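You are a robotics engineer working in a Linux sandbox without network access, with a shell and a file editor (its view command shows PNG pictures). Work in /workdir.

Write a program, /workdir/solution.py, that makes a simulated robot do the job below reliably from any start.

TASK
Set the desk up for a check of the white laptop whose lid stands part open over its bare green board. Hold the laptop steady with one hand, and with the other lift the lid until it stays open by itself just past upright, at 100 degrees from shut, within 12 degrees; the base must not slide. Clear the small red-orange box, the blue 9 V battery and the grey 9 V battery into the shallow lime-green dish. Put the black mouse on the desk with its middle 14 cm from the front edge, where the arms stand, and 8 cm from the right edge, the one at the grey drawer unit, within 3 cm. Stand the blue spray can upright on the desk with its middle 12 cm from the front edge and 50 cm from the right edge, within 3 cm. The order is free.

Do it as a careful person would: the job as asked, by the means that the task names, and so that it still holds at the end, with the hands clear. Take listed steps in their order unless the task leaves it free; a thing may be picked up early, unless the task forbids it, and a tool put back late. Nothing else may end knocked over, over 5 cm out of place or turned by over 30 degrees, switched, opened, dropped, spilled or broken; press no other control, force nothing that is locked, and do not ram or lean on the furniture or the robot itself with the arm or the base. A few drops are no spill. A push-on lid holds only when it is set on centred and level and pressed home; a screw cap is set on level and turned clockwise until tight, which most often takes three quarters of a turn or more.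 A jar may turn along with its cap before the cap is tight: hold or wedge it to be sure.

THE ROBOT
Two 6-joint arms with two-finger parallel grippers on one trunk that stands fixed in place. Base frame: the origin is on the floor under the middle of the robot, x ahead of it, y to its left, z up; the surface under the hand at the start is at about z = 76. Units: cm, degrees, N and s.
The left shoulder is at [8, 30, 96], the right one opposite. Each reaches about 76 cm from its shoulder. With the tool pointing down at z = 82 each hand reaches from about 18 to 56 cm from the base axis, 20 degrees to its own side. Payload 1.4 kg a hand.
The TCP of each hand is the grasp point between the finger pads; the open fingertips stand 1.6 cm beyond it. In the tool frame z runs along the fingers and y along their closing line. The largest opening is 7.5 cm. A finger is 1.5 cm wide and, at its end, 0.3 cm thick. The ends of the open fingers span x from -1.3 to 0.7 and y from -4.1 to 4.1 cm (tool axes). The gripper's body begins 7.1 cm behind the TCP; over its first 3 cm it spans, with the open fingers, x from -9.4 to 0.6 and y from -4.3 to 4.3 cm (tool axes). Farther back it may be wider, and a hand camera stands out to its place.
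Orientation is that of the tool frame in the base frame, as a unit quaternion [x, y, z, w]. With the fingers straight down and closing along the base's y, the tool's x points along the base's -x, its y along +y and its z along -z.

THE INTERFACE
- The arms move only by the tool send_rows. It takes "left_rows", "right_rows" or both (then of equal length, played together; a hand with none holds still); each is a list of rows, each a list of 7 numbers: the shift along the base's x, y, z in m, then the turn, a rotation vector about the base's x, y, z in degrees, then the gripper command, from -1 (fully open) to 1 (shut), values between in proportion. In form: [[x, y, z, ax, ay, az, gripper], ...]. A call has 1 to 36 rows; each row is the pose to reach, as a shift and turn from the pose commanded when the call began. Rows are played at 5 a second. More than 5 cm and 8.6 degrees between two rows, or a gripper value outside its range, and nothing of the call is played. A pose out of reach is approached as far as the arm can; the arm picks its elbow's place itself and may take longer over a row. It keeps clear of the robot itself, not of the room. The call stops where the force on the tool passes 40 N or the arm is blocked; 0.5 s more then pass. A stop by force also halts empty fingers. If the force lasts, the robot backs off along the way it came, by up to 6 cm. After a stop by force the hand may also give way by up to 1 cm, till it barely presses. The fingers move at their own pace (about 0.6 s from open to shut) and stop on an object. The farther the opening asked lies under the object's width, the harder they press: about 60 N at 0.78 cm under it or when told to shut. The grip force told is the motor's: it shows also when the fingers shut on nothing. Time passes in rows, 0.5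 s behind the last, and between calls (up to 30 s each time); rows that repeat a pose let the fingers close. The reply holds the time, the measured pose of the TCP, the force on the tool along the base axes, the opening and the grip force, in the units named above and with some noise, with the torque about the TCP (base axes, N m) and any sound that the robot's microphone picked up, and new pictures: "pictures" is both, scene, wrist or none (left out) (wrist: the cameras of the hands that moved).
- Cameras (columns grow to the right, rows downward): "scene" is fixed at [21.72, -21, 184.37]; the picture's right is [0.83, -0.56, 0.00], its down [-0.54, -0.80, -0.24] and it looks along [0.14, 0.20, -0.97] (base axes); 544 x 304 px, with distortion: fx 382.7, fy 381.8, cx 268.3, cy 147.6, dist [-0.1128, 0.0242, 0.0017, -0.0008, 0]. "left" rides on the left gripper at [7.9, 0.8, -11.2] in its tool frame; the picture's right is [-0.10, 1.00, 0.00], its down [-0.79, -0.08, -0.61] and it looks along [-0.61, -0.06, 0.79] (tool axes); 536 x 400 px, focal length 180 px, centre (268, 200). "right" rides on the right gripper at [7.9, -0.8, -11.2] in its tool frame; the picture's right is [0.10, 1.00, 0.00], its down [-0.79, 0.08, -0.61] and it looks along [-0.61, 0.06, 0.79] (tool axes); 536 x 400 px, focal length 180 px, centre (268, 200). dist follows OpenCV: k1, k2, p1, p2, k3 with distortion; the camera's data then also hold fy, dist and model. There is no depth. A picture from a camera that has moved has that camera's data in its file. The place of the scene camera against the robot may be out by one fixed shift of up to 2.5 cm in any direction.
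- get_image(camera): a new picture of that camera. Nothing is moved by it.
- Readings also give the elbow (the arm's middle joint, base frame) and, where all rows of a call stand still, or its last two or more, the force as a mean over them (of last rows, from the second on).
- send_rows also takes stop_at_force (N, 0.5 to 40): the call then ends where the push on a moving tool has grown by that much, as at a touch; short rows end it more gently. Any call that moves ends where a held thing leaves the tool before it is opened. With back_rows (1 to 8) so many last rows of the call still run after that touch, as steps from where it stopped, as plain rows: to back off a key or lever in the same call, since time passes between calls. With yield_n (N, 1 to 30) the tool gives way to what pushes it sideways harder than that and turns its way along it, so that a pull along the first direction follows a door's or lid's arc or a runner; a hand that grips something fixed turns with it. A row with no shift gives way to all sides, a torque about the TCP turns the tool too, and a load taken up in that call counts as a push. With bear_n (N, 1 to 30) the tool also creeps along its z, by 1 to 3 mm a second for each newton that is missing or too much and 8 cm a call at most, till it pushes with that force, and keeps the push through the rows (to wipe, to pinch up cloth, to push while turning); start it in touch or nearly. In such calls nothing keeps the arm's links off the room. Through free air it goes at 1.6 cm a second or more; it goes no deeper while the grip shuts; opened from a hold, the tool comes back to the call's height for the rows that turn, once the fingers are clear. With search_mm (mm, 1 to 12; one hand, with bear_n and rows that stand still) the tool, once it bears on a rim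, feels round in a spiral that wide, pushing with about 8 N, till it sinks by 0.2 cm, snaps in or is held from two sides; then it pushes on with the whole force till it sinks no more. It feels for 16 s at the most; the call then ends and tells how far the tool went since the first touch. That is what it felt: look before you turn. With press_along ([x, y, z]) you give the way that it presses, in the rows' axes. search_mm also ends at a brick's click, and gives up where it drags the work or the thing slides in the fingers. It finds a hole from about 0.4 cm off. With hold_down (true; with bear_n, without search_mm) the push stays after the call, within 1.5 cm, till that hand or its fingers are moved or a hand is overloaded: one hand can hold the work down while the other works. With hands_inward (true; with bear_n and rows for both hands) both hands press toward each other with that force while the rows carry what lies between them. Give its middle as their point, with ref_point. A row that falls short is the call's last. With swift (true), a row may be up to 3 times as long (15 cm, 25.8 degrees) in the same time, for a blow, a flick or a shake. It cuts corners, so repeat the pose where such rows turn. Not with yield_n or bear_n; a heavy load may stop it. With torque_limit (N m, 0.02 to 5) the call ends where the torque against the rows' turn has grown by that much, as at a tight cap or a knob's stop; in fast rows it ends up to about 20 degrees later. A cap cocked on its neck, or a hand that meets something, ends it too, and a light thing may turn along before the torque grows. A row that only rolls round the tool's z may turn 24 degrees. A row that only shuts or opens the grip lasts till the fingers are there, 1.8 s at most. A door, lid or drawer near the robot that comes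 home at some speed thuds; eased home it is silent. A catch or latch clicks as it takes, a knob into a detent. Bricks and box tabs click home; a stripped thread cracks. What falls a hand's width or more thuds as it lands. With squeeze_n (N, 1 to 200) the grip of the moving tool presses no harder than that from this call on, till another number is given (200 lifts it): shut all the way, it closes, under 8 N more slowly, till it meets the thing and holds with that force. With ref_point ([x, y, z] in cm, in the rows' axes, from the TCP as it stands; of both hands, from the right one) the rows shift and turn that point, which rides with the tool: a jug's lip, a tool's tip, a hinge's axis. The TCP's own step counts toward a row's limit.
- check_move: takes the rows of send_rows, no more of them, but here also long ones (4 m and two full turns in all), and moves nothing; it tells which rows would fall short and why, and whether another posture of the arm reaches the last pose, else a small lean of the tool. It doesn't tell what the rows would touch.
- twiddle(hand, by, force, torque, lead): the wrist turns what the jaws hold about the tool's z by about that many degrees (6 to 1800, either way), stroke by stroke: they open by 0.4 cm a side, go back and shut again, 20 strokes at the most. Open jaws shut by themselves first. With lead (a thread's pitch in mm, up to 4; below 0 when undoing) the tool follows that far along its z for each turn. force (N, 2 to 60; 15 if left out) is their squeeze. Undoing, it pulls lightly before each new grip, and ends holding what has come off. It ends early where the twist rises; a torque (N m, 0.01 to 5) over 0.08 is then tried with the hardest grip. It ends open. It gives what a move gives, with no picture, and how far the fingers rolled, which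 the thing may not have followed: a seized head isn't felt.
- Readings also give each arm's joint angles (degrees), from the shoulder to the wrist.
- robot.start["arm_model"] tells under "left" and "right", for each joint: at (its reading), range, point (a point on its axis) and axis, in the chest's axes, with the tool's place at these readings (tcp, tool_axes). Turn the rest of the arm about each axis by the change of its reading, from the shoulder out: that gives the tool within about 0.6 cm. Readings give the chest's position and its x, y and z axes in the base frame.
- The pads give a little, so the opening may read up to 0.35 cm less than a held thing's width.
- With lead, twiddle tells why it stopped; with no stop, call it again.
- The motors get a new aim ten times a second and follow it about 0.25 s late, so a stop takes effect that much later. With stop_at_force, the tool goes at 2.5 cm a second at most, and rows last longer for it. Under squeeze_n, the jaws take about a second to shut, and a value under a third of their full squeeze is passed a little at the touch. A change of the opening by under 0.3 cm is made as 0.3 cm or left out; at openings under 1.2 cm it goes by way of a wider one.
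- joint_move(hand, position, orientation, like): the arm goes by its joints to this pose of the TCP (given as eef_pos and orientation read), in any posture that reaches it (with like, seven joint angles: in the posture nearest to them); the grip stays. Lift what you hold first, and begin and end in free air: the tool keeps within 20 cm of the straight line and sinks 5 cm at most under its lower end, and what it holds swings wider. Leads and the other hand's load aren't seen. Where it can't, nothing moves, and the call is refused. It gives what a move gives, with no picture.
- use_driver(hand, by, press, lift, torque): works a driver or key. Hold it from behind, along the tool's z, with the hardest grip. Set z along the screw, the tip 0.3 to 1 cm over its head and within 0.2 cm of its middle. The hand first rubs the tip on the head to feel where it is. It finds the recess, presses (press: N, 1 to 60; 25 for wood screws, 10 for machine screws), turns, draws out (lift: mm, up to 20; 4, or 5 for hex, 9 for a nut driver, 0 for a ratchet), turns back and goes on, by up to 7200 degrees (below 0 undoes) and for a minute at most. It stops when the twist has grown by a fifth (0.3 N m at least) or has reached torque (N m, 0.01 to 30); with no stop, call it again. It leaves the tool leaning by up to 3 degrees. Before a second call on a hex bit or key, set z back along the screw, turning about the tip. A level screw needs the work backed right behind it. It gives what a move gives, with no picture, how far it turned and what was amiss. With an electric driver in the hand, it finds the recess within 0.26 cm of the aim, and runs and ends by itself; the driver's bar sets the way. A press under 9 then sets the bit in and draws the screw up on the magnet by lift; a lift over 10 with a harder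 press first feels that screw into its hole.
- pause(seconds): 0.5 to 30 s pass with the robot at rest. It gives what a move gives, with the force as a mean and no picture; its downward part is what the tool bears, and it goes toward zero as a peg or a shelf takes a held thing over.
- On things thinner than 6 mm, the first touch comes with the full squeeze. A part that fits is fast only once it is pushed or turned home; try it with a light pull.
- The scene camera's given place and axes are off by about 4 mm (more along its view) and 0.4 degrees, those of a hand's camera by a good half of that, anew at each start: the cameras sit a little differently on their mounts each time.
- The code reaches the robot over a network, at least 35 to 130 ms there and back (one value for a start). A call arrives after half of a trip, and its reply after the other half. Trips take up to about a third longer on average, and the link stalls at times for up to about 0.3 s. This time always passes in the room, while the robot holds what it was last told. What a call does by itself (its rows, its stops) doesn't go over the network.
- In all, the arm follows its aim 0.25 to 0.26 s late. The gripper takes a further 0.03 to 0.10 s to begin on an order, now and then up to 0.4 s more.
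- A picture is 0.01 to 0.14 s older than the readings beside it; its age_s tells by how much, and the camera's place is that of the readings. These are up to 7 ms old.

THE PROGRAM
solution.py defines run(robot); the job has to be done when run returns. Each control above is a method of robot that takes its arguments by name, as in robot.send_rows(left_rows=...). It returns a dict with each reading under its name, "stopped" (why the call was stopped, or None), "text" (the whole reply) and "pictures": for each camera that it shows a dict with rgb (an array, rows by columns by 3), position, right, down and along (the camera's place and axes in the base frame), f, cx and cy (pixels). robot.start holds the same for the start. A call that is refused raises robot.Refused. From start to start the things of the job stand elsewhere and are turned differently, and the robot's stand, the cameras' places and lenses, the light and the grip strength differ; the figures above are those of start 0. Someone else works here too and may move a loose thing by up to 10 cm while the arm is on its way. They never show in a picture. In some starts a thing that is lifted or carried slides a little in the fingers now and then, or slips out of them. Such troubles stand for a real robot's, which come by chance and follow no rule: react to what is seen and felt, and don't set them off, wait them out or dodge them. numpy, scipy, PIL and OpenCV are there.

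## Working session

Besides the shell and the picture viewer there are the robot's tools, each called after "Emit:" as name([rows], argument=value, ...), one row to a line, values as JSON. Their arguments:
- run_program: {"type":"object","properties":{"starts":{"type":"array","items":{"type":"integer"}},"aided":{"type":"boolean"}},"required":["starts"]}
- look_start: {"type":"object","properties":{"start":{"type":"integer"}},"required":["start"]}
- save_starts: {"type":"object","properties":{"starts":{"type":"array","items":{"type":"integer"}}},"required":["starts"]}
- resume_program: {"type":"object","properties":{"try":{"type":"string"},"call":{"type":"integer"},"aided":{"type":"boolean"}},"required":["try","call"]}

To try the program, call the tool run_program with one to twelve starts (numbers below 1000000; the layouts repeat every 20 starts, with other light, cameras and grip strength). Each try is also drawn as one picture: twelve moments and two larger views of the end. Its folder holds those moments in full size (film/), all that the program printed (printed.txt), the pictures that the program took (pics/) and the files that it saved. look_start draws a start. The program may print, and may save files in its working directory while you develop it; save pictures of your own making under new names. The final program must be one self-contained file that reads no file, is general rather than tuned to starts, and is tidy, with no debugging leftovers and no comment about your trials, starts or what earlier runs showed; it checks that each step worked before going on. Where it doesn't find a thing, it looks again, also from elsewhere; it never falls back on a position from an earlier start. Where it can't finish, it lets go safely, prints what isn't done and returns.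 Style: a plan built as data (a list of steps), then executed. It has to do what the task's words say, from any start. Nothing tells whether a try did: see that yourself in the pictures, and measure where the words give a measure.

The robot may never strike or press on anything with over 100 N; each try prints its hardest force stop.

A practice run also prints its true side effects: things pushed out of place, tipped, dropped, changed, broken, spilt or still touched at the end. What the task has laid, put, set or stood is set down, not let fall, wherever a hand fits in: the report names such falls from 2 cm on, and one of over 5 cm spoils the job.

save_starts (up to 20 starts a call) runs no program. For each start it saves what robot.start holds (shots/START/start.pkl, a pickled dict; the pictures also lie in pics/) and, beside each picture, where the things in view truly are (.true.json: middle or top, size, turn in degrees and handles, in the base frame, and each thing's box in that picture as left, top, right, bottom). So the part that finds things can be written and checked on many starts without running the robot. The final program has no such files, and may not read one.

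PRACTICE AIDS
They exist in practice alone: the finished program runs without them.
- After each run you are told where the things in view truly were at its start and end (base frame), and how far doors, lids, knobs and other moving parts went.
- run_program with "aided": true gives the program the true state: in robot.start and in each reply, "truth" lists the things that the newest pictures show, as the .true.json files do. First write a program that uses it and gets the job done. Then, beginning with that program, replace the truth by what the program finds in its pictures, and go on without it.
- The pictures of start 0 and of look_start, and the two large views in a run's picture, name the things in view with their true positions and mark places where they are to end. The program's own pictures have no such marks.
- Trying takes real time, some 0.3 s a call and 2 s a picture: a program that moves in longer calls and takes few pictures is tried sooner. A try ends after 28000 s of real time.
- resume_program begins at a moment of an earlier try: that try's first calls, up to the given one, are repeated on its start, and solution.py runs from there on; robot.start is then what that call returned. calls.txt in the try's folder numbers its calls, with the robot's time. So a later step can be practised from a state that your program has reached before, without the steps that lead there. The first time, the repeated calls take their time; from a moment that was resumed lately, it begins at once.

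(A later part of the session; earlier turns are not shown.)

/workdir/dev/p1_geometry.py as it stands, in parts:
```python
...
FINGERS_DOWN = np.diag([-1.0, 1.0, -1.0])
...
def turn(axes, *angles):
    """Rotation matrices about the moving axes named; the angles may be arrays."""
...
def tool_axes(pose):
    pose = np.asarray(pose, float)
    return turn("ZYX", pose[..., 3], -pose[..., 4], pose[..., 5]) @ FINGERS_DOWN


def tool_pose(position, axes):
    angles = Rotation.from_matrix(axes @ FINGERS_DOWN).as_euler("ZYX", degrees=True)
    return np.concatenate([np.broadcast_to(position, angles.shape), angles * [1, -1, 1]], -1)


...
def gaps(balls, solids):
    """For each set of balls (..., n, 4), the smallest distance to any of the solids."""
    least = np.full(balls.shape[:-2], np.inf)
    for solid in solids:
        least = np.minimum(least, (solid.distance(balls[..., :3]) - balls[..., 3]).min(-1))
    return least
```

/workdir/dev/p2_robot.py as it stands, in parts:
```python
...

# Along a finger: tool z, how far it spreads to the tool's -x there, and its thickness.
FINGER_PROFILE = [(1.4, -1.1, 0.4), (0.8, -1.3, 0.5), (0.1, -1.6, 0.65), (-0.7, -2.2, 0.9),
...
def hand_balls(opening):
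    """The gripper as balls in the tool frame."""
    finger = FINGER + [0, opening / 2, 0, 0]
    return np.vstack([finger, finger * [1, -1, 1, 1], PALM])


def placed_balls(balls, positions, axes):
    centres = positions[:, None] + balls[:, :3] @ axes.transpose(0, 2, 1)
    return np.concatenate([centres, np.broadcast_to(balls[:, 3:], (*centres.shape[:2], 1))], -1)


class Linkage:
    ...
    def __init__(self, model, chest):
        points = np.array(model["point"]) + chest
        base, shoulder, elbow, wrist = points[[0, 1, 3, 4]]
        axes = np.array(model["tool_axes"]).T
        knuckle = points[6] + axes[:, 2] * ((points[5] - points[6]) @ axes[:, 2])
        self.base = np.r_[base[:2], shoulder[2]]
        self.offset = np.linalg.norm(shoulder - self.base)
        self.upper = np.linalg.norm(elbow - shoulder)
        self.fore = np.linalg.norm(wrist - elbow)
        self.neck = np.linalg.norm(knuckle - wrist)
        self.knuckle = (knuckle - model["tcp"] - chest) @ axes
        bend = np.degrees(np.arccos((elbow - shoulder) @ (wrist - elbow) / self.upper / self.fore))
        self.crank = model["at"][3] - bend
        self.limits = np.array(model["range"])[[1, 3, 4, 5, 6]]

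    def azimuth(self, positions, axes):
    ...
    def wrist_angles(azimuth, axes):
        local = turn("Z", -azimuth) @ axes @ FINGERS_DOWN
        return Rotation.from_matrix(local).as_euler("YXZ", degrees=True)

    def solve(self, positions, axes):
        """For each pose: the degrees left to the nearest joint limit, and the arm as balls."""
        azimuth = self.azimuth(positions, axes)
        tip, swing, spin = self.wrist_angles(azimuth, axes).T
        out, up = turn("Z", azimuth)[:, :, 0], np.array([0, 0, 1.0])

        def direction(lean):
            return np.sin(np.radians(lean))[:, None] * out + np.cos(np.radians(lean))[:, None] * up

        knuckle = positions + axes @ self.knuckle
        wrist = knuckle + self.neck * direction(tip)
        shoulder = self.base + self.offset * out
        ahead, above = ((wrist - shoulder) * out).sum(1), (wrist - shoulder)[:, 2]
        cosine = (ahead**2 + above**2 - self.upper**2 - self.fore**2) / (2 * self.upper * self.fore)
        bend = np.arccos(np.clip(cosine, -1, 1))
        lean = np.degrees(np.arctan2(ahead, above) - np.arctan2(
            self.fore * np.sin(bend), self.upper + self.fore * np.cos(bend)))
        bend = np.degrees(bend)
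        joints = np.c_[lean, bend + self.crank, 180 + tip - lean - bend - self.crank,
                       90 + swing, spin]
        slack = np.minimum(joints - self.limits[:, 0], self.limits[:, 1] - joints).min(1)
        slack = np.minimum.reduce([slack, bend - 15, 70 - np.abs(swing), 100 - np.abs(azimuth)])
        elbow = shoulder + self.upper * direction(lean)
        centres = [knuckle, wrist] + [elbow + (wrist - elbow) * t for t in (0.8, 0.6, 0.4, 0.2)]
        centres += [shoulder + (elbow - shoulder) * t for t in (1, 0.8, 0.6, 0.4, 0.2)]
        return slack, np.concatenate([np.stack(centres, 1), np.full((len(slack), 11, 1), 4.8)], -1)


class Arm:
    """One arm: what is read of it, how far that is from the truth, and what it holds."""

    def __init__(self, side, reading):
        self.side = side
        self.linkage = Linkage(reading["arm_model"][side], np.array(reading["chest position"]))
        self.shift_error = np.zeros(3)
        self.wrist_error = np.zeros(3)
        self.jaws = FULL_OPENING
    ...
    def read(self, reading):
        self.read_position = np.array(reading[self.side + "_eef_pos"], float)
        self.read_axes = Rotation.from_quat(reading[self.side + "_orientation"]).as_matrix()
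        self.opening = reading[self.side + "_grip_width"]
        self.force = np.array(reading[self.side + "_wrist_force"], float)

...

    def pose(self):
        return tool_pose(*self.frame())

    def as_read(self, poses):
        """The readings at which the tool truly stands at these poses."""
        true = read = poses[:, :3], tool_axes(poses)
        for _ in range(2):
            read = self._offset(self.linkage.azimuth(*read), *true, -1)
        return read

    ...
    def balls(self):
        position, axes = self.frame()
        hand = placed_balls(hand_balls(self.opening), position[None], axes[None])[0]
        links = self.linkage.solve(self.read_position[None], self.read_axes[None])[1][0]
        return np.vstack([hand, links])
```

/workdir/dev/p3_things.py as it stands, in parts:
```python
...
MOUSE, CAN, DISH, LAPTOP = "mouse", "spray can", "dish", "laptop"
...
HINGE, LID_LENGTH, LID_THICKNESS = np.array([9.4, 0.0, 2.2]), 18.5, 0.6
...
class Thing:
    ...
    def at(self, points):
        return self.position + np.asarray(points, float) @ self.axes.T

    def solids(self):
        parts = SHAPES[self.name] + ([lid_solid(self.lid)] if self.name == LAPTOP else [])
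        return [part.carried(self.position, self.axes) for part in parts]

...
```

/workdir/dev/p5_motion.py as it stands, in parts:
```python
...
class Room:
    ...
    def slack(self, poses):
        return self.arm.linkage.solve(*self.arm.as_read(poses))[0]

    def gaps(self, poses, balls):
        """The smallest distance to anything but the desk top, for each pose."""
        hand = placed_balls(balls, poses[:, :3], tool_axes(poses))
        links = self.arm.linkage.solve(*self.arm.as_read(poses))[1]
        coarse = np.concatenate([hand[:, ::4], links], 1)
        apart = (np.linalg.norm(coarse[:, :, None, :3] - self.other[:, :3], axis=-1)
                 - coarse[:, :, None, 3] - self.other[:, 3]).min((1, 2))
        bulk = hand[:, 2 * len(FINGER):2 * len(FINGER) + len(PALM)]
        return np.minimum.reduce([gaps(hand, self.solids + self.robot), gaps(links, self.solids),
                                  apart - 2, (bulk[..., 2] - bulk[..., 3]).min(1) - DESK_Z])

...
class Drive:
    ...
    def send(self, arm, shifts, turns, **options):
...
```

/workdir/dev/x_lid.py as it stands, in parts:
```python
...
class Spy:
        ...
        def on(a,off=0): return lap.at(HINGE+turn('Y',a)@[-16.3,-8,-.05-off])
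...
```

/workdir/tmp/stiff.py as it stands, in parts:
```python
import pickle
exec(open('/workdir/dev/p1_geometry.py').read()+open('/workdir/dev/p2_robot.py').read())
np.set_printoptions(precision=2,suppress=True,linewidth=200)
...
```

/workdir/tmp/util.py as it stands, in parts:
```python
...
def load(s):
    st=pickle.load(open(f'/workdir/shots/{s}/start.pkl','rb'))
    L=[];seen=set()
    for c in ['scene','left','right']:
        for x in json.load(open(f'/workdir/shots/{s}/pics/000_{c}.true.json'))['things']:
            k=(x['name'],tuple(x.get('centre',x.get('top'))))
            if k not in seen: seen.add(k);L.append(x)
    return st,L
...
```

```bash
cd /workdir; python3 - <<'E'
s=open('dev/p2_robot.py').read()
a=s.index('    def solve(self');b=s.index('class Arm:')
s=s[:a]+'''    def joints(self, positions, axes):
        """Azimuth, lean of the upper arm, bend of the elbow, and the three wrist angles."""
        azimuth = self.azimuth(positions, axes)
        tip, swing, spin = self.wrist_angles(azimuth, axes).T
        knuckle = ((positions + axes @ self.knuckle - self.base)[:, None] @ turn("Z", azimuth))[:, 0]
        ahead = knuckle[:, 0] + self.neck * np.sin(np.radians(tip)) - self.offset
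        above = knuckle[:, 2] + self.neck * np.cos(np.radians(tip))
        cosine = (ahead**2 + above**2 - self.upper**2 - self.fore**2) / (2 * self.upper * self.fore)
        bend = np.arccos(np.clip(cosine, -1, 1))
        lean = np.degrees(np.arctan2(ahead, above) - np.arctan2(
            self.fore * np.sin(bend), self.upper + self.fore * np.cos(bend)))
        elbow = np.degrees(bend) + self.crank
        return np.c_[azimuth, lean, elbow, 180 + tip - lean - elbow, swing, spin]

    def slack(self, joints):
        """The degrees left to the nearest joint limit or singular posture."""
        return np.minimum(joints - self.limits[:, 0], self.limits[:, 1] - joints).min(1)

    def skeleton(self, joints):
        """Shoulder, elbow, wrist and knuckle."""
        plane = turn("Z", joints[:, 0])
        leans = np.cumsum(joints[:, 1:4], 1) - [0, self.crank, 0]
        points = [self.base + self.offset * plane[:, :, 0]]
        for length, lean in zip((self.upper, self.fore, self.neck), leans.T):
            points.append(points[-1] + length * (plane @ turn("Y", lean))[:, :, 2])
        return points

    def tool(self, joints):
        axes = turn("ZYXZ", joints[:, 0], joints[:, 1:4].sum(1) - 180, *joints[:, 4:].T) @ FINGERS_DOWN
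        return self.skeleton(joints)[3] - axes @ self.knuckle, axes

    def balls(self, joints):
        shoulder, elbow, wrist, knuckle = self.skeleton(joints)
        centres = [a + (b - a) * t for a, b in ((shoulder, elbow), (elbow, wrist))
                   for t in (0.2, 0.4, 0.6, 0.8, 1)] + [knuckle]
        return np.concatenate([np.stack(centres, 1), np.full((len(joints), 11, 1), 4.8)], -1)

    def wind_up(self, joints, point, force):
        """How far each joint's aim has to lead it for a point of the tool to push with a force."""
        positions, axes = self.tool(joints + np.vstack([np.zeros(6), np.degrees(1e-4) * np.eye(6)]))
        points = (positions + axes @ point) / 100
        return np.degrees((points[1:] - points[0]) / 1e-4 @ force / JOINT_STIFFNESS)


'''+s[b:]
s=s.replace('''        self.limits = np.array(model["range"])[[1, 3, 4, 5, 6]]
''','''        lean, elbow, tip, _, spin = (model["range"][i] for i in (1, 3, 4, 5, 6))
        self.limits = np.array([(-100, 100), lean, (self.crank + 15, elbow[1]), tip, (-70, 70), spin])
''')
s=s.replace('''        links = self.linkage.solve(self.read_position[None], self.read_axes[None])[1][0]
        return np.vstack([hand, links])''','''        return np.vstack([hand, self.linkage.balls(self.joints())[0]])''')
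s=s.replace('''    def pose(self):''','''    def joints(self, poses=None):
        """The joints as they stand now, or as they would stand at these poses."""
        if poses is None:
            return self.linkage.joints(self.read_position[None], self.read_axes[None])
        return self.linkage.joints(*self.as_read(poses))

    def pose(self):''')
s=s.replace('''# Along a finger''','''# N m per radian, from the base to the wrist.
JOINT_STIFFNESS = np.array([80.0, 80.0, 80.0, 10.0, 10.0, 10.0])

# Along a finger''')
open('dev/p2_robot.py','w').write(s)
s=open('dev/p5_motion.py').read()
s=s.replace("self.arm.linkage.solve(*self.arm.as_read(poses))[0]","self.arm.linkage.slack(self.arm.joints(poses))").replace("self.arm.linkage.solve(*self.arm.as_read(poses))[1]","self.arm.linkage.balls(self.arm.joints(poses))")
s+='''
    def lean(self, arm, joints, leads):
        """Aims the joints so far beyond where they stand, row by row from the first lead on."""
        positions, axes = arm.linkage.tool(joints + np.array(leads))
        turns = Rotation.from_matrix(axes[1:] @ axes[0].T).as_rotvec(degrees=True)
        return self.send(arm, positions[1:] - positions[0], turns)
'''
open('dev/p5_motion.py','w').write(s)
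E
cat > tmp/t2.py <<'E'
import pickle
exec(''.join(open('/workdir/dev/'+f).read() for f in('p1_geometry.py','p2_robot.py','p3_things.py','p5_motion.py')))
np.set_printoptions(precision=2,suppress=True,linewidth=200)
st=pickle.load(open('/workdir/shots/0/start.pkl','rb'))
L,R=Arm('left',st),Arm('right',st)
P=np.array([[45,5,80,-30,25,10.]]); q=L.joints(P); print(q,L.linkage.tool(q)[0],tool_pose(*L.linkage.tool(q)))
def body(a,poses): return np.concatenate([placed_balls(hand_balls(0),poses[:,:3],tool_axes(poses)),a.linkage.balls(a.joints(poses))],1)
for sh in((-5,0),(0,0),(5,0),(5,5),(-5,5)):
    lap=Thing(LAPTOP,np.array([56.7+sh[0],-14.3+sh[1],76]),turn('Z',-10),55)
    res=[]
    for he,pe in((10,-8),(6,-4),(6,-7),(3,-7),(3,-10),(0,-10),(10,0),(10,-3)):
        best=(-9,)
        for lean,spin,dirn in product((15,20,25,30,35,40),(-30,0,30,60,90),(0,-20,-40)):
            p=lap.at([-7.6,he,1.5]); az=np.degrees(np.arctan2(p[1]-30,p[0]-6))
            A=turn('ZYZ',az+dirn,-lean,spin)@FINGERS_DOWN; hp=tool_pose(p-A@[0,0,1.6],A)[None]
            if L.linkage.slack(L.joints(hp))[0]<8: continue
            lb=body(L,hp)[0]
            g0=gaps(lb[None],lap.solids()[1:])[0]
            for py in(0,15,30):
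                rp=np.array([np.r_[lap.at(HINGE+turn('Y',a)@[-16.5,pe,0])-tool_axes([0,0,0,py,80,0])@[-.6,0,1.5],py,80,0] for a in(45,55,70,85,100)])
                if R.linkage.slack(R.joints(rp)).min()<5: continue
                rb=body(R,rp).reshape(-1,4)[::2]
                g=(np.linalg.norm(rb[:,None,:3]-lb[:,:3],axis=-1)-rb[:,None,3]-lb[:,3]).min()
                sc=min(g,g0,3)-lean*.05-abs(dirn)*.02
                if sc>best[0]: best=(round(sc,1),round(g,1),round(g0,1),lean,spin,dirn,py)
        res.append((he,pe,[float(x) for x in best]))
    print(sh); [print('  ',r) for r in res]
E
python3 tmp/t2.py
```

```text
[[-36.64  39.87  94.39  21.96  12.75   6.17]] [[45.  5. 80.]] [[ 45.   5.  80. -30.  25.  10.]]
(-5, 0)
   (10, -8, [2.2, 12.8, 3.8, 15.0, 90.0, 0.0, 30.0])
   (6, -4, [2.2, 5.7, 3.0, 15.0, 90.0, 0.0, 30.0])
   (6, -7, [2.2, 8.5, 3.0, 15.0, 90.0, 0.0, 30.0])
   (3, -7, [2.0, 6.1, 2.8, 15.0, 90.0, 0.0, 30.0])
   (3, -10, [2.0, 8.9, 2.8, 15.0, 90.0, 0.0, 30.0])
   (0, -10, [2.0, 3.2, 3.1, 20.0, 90.0, 0.0, 0.0])
   (10, 0, [2.2, 5.2, 3.8, 15.0, 90.0, 0.0, 30.0])
   (10, -3, [2.2, 8.0, 3.8, 15.0, 90.0, 0.0, 30.0])
(0, 0)
   (10, -8, [2.2, 12.3, 4.1, 15.0, 90.0, 0.0, 30.0])
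   (6, -4, [2.2, 5.2, 3.3, 15.0, 90.0, 0.0, 30.0])
   (6, -7, [2.2, 8.0, 3.3, 15.0, 90.0, 0.0, 30.0])
   (3, -7, [2.0, 4.2, 3.7, 20.0, 90.0, 0.0, 15.0])
   (3, -10, [2.0, 4.7, 3.7, 20.0, 90.0, 0.0, 0.0])
   (0, -10, [1.8, 3.8, 4.1, 25.0, 90.0, 0.0, 0.0])
   (10, 0, [2.2, 4.7, 4.1, 15.0, 90.0, 0.0, 30.0])
   (10, -3, [2.2, 7.5, 4.1, 15.0, 90.0, 0.0, 30.0])
(5, 0)
   (10, -8, [2.0, 7.9, 5.5, 20.0, 90.0, 0.0, 0.0])
   (6, -4, [1.8, 4.4, 4.9, 25.0, 90.0, 0.0, 15.0])
   (6, -7, [1.8, 4.8, 4.9, 25.0, 90.0, 0.0, 0.0])
   (3, -7, [1.5, 4.1, 5.3, 30.0, 90.0, 0.0, 0.0])
   (3, -10, [1.5, 6.2, 5.3, 30.0, 90.0, 0.0, 0.0])
   (0, -10, [1.5, 4.4, 5.0, 30.0, 90.0, 0.0, 0.0])
   (10, 0, [2.0, 5.2, 5.5, 20.0, 90.0, 0.0, 30.0])
   (10, -3, [2.0, 3.3, 5.5, 20.0, 90.0, 0.0, 0.0])
(5, 5)
   (10, -8, [2.2, 11.5, 4.7, 15.0, 90.0, 0.0, 30.0])
   (6, -4, [2.0, 5.1, 4.7, 20.0, 90.0, 0.0, 30.0])
   (6, -7, [2.0, 3.2, 4.7, 20.0, 90.0, 0.0, 0.0])
   (3, -7, [2.0, 3.2, 4.4, 20.0, 90.0, 0.0, 15.0])
   (3, -10, [2.0, 3.6, 4.4, 20.0, 90.0, 0.0, 0.0])
   (0, -10, [1.8, 4.6, 4.8, 25.0, 90.0, 0.0, 15.0])
   (10, 0, [2.2, 3.7, 4.7, 15.0, 90.0, 0.0, 30.0])
   (10, -3, [2.2, 6.6, 4.7, 15.0, 90.0, 0.0, 30.0])
(-5, 5)
   (10, -8, [2.2, 12.2, 4.2, 15.0, 90.0, 0.0, 30.0])
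   (6, -4, [2.2, 5.1, 3.4, 15.0, 90.0, 0.0, 30.0])
   (6, -7, [2.2, 7.9, 3.4, 15.0, 90.0, 0.0, 30.0])
   (3, -7, [2.2, 5.5, 3.1, 15.0, 90.0, 0.0, 30.0])
   (3, -10, [2.2, 8.3, 3.1, 15.0, 90.0, 0.0, 30.0])
   (0, -10, [2.1, 5.9, 2.9, 15.0, 90.0, 0.0, 30.0])
   (10, 0, [2.2, 4.5, 4.2, 15.0, 90.0, 0.0, 30.0])
   (10, -3, [2.2, 7.3, 4.2, 15.0, 90.0, 0.0, 30.0])
```

```bash
cd /workdir; ls -la . dev tmp runs; wc -l dev/*.py tmp/*.py
```

```text
.:
total 56
drwxr-xr-x  8 agent agent  4096 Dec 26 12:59 .
drwxr-xr-x 22 root  root   4096 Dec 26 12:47 ..
drwxr-xr-x  2 agent agent  4096 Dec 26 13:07 dev
drwxr-xr-x  2 agent agent  4096 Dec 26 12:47 pics
drwxr-xr-x  5 agent agent  4096 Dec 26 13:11 runs
drwxr-xr-x 22 agent agent  4096 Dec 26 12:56 shots
-rw-r--r--  1 agent agent 24537 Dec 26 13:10 solution.py
drwxr-xr-x  3 agent agent  4096 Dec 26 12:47 start0
drwxr-xr-x  2 agent agent  4096 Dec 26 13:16 tmp

dev:
total 48
drwxr-xr-x 2 agent agent 4096 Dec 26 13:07 .
drwxr-xr-x 8 agent agent 4096 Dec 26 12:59 ..
-rw-r--r-- 1 agent agent 1525 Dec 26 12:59 base0.py
-rw-r--r-- 1 agent agent 4284 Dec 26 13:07 p1_geometry.py
-rw-r--r-- 1 agent agent 8034 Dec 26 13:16 p2_robot.py
-rw-r--r-- 1 agent agent 4176 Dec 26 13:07 p3_things.py
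-rw-r--r-- 1 agent agent 6672 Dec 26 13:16 p5_motion.py
-rw-r--r-- 1 agent agent 2986 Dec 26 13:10 x_lid.py

runs:
total 20
drwxr-xr-x 5 agent agent 4096 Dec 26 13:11 .
drwxr-xr-x 8 agent agent 4096 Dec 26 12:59 ..
drwxr-xr-x 4 agent agent 4096 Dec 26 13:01 002_start0
drwxr-xr-x 4 agent agent 4096 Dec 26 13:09 003_start0
drwxr-xr-x 4 agent agent 4096 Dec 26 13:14 004_start0

tmp:
total 15384
drwxr-xr-x 2 agent agent     4096 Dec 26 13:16 .
drwxr-xr-x 8 agent agent     4096 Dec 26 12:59 ..
-rw-r--r-- 1 agent agent 11437427 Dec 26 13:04 P0.pkl
-rw-r--r-- 1 agent agent  1937304 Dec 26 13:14 a.png
-rw-r--r-- 1 agent agent  2310845 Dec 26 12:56 b.png
-rw-r--r-- 1 agent agent      814 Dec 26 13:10 m3.py
-rw-r--r-- 1 agent agent      501 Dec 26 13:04 meas.py
-rw-r--r-- 1 agent agent     1041 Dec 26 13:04 meas2.py
-rw-r--r-- 1 agent agent      611 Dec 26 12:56 mont.py
-rw-r--r-- 1 agent agent     1598 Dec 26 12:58 o1.py
-rw-r--r-- 1 agent agent     3233 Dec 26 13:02 reg.py
-rw-r--r-- 1 agent agent     1356 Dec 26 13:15 stiff.py
-rw-r--r-- 1 agent agent      686 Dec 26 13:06 t1.py
-rw-r--r-- 1 agent agent     1796 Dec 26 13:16 t2.py
-rw-r--r-- 1 agent agent      926 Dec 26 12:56 tab.py
-rw-r--r-- 1 agent agent     1415 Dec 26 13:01 truecam.py
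-rw-r--r-- 1 agent agent     1239 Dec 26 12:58 util.py
-rw-r--r-- 1 agent agent      682 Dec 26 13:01 zoom.py
   27 dev/base0.py
  115 dev/p1_geometry.py
  161 dev/p2_robot.py
  107 dev/p3_things.py
  145 dev/p5_motion.py
   47 dev/x_lid.py
   15 tmp/m3.py
   12 tmp/meas.py
   18 tmp/meas2.py
   12 tmp/mont.py
   35 tmp/o1.py
   61 tmp/reg.py
   25 tmp/stiff.py
    9 tmp/t1.py
   27 tmp/t2.py
   14 tmp/tab.py
   31 tmp/truecam.py
   24 tmp/util.py
   13 tmp/zoom.py
  898 total
```

```bash
cd /workdir; cat dev/p1_geometry.py dev/p2_robot.py
```

```text
"""Sets the desk up for a check of the laptop: clears three small things into the dish,
places the mouse and the spray can, and lifts the lid while the other hand holds the base.

Units are cm, degrees and N in the robot's base frame. A tool pose is
[x, y, z, yaw, pitch, roll]; with all angles zero the fingers point straight down.
"""
from dataclasses import dataclass, replace
from itertools import product

import cv2
import numpy as np
from scipy.optimize import least_squares
from scipy.spatial.transform import Rotation

DESK_Z = 76.0
FULL_OPENING = 7.5
FINGERTIP = 1.6
FINGERS_DOWN = np.diag([-1.0, 1.0, -1.0])


class Trouble(Exception):
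    """A step did not go as planned; the desk has to be looked at again."""


# ---------------------------------------------------------------- geometry

def turn(axes, *angles):
    """Rotation matrices about the moving axes named; the angles may be arrays."""
    result = np.eye(3)
    for axis, angle in zip(axes, angles):
        i, j, k = np.roll([0, 1, 2], -"XYZ".index(axis))
        step = np.zeros((*np.shape(angle), 3, 3))
        step[..., i, i] = 1
        step[..., j, j] = step[..., k, k] = np.cos(np.radians(angle))
        step[..., k, j] = np.sin(np.radians(angle))
        step[..., j, k] = -step[..., k, j]
        result = result @ step
    return result


def wrap(angle, period=360.0):
    return (angle + period / 2) % period - period / 2


def heading(angle):
    return np.array([np.cos(np.radians(angle)), np.sin(np.radians(angle)), 0.0])


def tool_axes(pose):
    pose = np.asarray(pose, float)
    return turn("ZYX", pose[..., 3], -pose[..., 4], pose[..., 5]) @ FINGERS_DOWN


def tool_pose(position, axes):
    angles = Rotation.from_matrix(axes @ FINGERS_DOWN).as_euler("ZYX", degrees=True)
    return np.concatenate([np.broadcast_to(position, angles.shape), angles * [1, -1, 1]], -1)


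def shifted(pose, shift):
    return np.asarray(pose, float) + np.r_[shift, 0, 0, 0]


@dataclass
class Solid:
    """A rectangle with rounded corners, drawn out along its own z."""
    centre: np.ndarray
    axes: np.ndarray
    size: tuple
    corner: float = 0.0

    def carried(self, position, axes):
        return Solid(position + axes @ self.centre, axes @ self.axes, self.size, self.corner)

    def distance(self, points):
        local = np.abs((points - self.centre) @ self.axes)
        u = local[..., 0] - self.size[0] / 2 + self.corner
        v = local[..., 1] - self.size[1] / 2 + self.corner
        side = np.hypot(np.maximum(u, 0), np.maximum(v, 0)) + np.minimum(np.maximum(u, v), 0)
        side, end = side - self.corner, local[..., 2] - self.size[2] / 2
        outside = np.hypot(np.maximum(side, 0), np.maximum(end, 0))
        return outside + np.minimum(np.maximum(side, end), 0)

    def vertices(self):
        half = np.array(self.size) / 2 - [self.corner, self.corner, 0]
        angles = np.radians(np.arange(11.25, 360, 22.5) if self.corner else np.arange(45, 360, 90))
        ring = np.c_[np.cos(angles), np.sin(angles)]
        ring = np.sign(ring) * half[:2] + ring * self.corner
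        points = np.vstack([np.c_[ring, np.full(len(ring), z)] for z in (-half[2], half[2])])
        return self.centre + points @ self.axes.T

    def balls(self, radius):
        """Rows of (x, y, z, radius) that fill the solid."""
        radius = min(radius, min(self.size) / 2)
        spans = [np.linspace(radius - s / 2, s / 2 - radius, int(np.ceil(s / radius / 1.5 - 0.34)))
                 for s in self.size]
        points = self.centre + np.array(list(product(*spans))) @ self.axes.T
        points = points[self.distance(points) < -0.6 * radius]
        return np.c_[points, np.minimum(radius, -self.distance(points)) + 0.1 * radius]


def block(xs, ys, zs, corner=0.0):
    spans = np.array([xs, ys, zs], float)
    return Solid(spans.mean(1), np.eye(3), tuple(np.ptp(spans, axis=1)), corner)


def cylinder(radius, zs):
    return block((-radius, radius), (-radius, radius), zs, radius)


def gaps(balls, solids):
    """For each set of balls (..., n, 4), the smallest distance to any of the solids."""
    least = np.full(balls.shape[:-2], np.inf)
    for solid in solids:
        least = np.minimum(least, (solid.distance(balls[..., :3]) - balls[..., 3]).min(-1))
    return least


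# ---------------------------------------------------------------- the robot's shape and joints

# The trunk's plate that carries the arms, and the mast on it.
TRUNK = [block((-14, 16), (-39, 39), (78, 86.5)), block((-14, 0), (-8, 8), (86, 160))]

# N m per radian, from the base to the wrist.
JOINT_STIFFNESS = np.array([80.0, 80.0, 80.0, 10.0, 10.0, 10.0])

# Along a finger: tool z, how far it spreads to the tool's -x there, and its thickness.
FINGER_PROFILE = [(1.4, -1.1, 0.4), (0.8, -1.3, 0.5), (0.1, -1.6, 0.65), (-0.7, -2.2, 0.9),
                  (-1.6, -3.0, 1.2), (-2.6, -4.0, 1.5), (-3.8, -5.6, 1.9), (-5.0, -8.0, 2.2),
                  (-6.1, -9.4, 2.3)]
FINGER = np.array([(x, thick / 2, z, thick / 2) for z, back, thick in FINGER_PROFILE
                   for x in np.linspace(back + thick / 2, 0.7 - thick / 2,
                                        int((0.7 - back) / thick / 0.8) + 1)])
PALM = np.array([(x, y, -7.6, 1.5) for x in np.linspace(-8, -0.8, 5) for y in np.linspace(-3, 3, 5)]
                + [(-4.4, 0, z, 3.6) for z in (-11, -14)] + [(-9, 0, -10.5, 2.2)]
                + [(x, 0, -12, 1.3) for x in (0, 2, 4)] + [(7.9, 0, -11.6, 2.4)])


def hand_balls(opening):
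    """The gripper as balls in the tool frame."""
    finger = FINGER + [0, opening / 2, 0, 0]
    return np.vstack([finger, finger * [1, -1, 1, 1], PALM])


def placed_balls(balls, positions, axes):
    centres = positions[:, None] + balls[:, :3] @ axes.transpose(0, 2, 1)
    return np.concatenate([centres, np.broadcast_to(balls[:, 3:], (*centres.shape[:2], 1))], -1)


class Linkage:
    """Closed-form inverse kinematics of one arm, with the lengths of the robot's own model."""

    def __init__(self, model, chest):
        points = np.array(model["point"]) + chest
        base, shoulder, elbow, wrist = points[[0, 1, 3, 4]]
        axes = np.array(model["tool_axes"]).T
        knuckle = points[6] + axes[:, 2] * ((points[5] - points[6]) @ axes[:, 2])
        self.base = np.r_[base[:2], shoulder[2]]
        self.offset = np.linalg.norm(shoulder - self.base)
        self.upper = np.linalg.norm(elbow - shoulder)
        self.fore = np.linalg.norm(wrist - elbow)
        self.neck = np.linalg.norm(knuckle - wrist)
        self.knuckle = (knuckle - model["tcp"] - chest) @ axes
        bend = np.degrees(np.arccos((elbow - shoulder) @ (wrist - elbow) / self.upper / self.fore))
        self.crank = model["at"][3] - bend
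        lean, elbow, tip, _, spin = (model["range"][i] for i in (1, 3, 4, 5, 6))
        self.limits = np.array([(-100, 100), lean, (self.crank + 15, elbow[1]), tip, (-70, 70), spin])

    def azimuth(self, positions, axes):
        reach = positions + axes @ self.knuckle - self.base
        return np.degrees(np.arctan2(reach[..., 1], reach[..., 0]))

    @staticmethod
    def wrist_angles(azimuth, axes):
        local = turn("Z", -azimuth) @ axes @ FINGERS_DOWN
        return Rotation.from_matrix(local).as_euler("YXZ", degrees=True)

    def joints(self, positions, axes):
        """Azimuth, lean of the upper arm, bend of the elbow, and the three wrist angles."""
        azimuth = self.azimuth(positions, axes)
        tip, swing, spin = self.wrist_angles(azimuth, axes).T
        knuckle = ((positions + axes @ self.knuckle - self.base)[:, None] @ turn("Z", azimuth))[:, 0]
        ahead = knuckle[:, 0] + self.neck * np.sin(np.radians(tip)) - self.offset
        above = knuckle[:, 2] + self.neck * np.cos(np.radians(tip))
        cosine = (ahead**2 + above**2 - self.upper**2 - self.fore**2) / (2 * self.upper * self.fore)
        bend = np.arccos(np.clip(cosine, -1, 1))
        lean = np.degrees(np.arctan2(ahead, above) - np.arctan2(
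            self.fore * np.sin(bend), self.upper + self.fore * np.cos(bend)))
        elbow = np.degrees(bend) + self.crank
        return np.c_[azimuth, lean, elbow, 180 + tip - lean - elbow, swing, spin]

    def slack(self, joints):
        """The degrees left to the nearest joint limit or singular posture."""
        return np.minimum(joints - self.limits[:, 0], self.limits[:, 1] - joints).min(1)

    def skeleton(self, joints):
        """Shoulder, elbow, wrist and knuckle."""
        plane = turn("Z", joints[:, 0])
        leans = np.cumsum(joints[:, 1:4], 1) - [0, self.crank, 0]
        points = [self.base + self.offset * plane[:, :, 0]]
        for length, lean in zip((self.upper, self.fore, self.neck), leans.T):
            points.append(points[-1] + length * (plane @ turn("Y", lean))[:, :, 2])
        return points

    def tool(self, joints):
        axes = turn("ZYXZ", joints[:, 0], joints[:, 1:4].sum(1) - 180, *joints[:, 4:].T) @ FINGERS_DOWN
        return self.skeleton(joints)[3] - axes @ self.knuckle, axes

    def balls(self, joints):
        shoulder, elbow, wrist, knuckle = self.skeleton(joints)
        centres = [a + (b - a) * t for a, b in ((shoulder, elbow), (elbow, wrist))
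                   for t in (0.2, 0.4, 0.6, 0.8, 1)] + [knuckle]
        return np.concatenate([np.stack(centres, 1), np.full((len(joints), 11, 1), 4.8)], -1)

    def wind_up(self, joints, point, force):
        """How far each joint's aim has to lead it for a point of the tool to push with a force."""
        positions, axes = self.tool(joints + np.vstack([np.zeros(6), np.degrees(1e-4) * np.eye(6)]))
        points = (positions + axes @ point) / 100
        return np.degrees((points[1:] - points[0]) / 1e-4 @ force / JOINT_STIFFNESS)


class Arm:
    """One arm: what is read of it, how far that is from the truth, and what it holds."""

    def __init__(self, side, reading):
        self.side = side
        self.linkage = Linkage(reading["arm_model"][side], np.array(reading["chest position"]))
        self.shift_error = np.zeros(3)
        self.wrist_error = np.zeros(3)
        self.jaws = FULL_OPENING
        self.load = np.zeros((0, 4))
        self.read(reading)

    def read(self, reading):
        self.read_position = np.array(reading[self.side + "_eef_pos"], float)
        self.read_axes = Rotation.from_quat(reading[self.side + "_orientation"]).as_matrix()
        self.opening = reading[self.side + "_grip_width"]
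        self.force = np.array(reading[self.side + "_wrist_force"], float)

    def _offset(self, azimuth, positions, axes, sign):
        angles = self.linkage.wrist_angles(azimuth, axes) + sign * self.wrist_error
        plane = turn("Z", azimuth)
        return (positions + sign * plane @ self.shift_error,
                plane @ turn("YXZ", *angles.T) @ FINGERS_DOWN)

    def frame(self):
        """Where the tool truly is: its position and axes."""
        azimuth = self.linkage.azimuth(self.read_position, self.read_axes)
        return self._offset(azimuth, self.read_position, self.read_axes, 1)

    def joints(self, poses=None):
        """The joints as they stand now, or as they would stand at these poses."""
        if poses is None:
            return self.linkage.joints(self.read_position[None], self.read_axes[None])
        return self.linkage.joints(*self.as_read(poses))

    def pose(self):
        return tool_pose(*self.frame())

    def as_read(self, poses):
        """The readings at which the tool truly stands at these poses."""
        true = read = poses[:, :3], tool_axes(poses)
        for _ in range(2):
            read = self._offset(self.linkage.azimuth(*read), *true, -1)
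        return read

    def calibrate(self, position, axes):
        """Learns the readings' error from a measurement of where the tool truly is."""
        azimuth = self.linkage.azimuth(self.read_position, self.read_axes)
        self.shift_error = turn("Z", -azimuth) @ (position - self.read_position)
        self.wrist_error = wrap(self.linkage.wrist_angles(azimuth, axes)
                                - self.linkage.wrist_angles(azimuth, self.read_axes))

    def balls(self):
        position, axes = self.frame()
        hand = placed_balls(hand_balls(self.opening), position[None], axes[None])[0]
        return np.vstack([hand, self.linkage.balls(self.joints())[0]])
```

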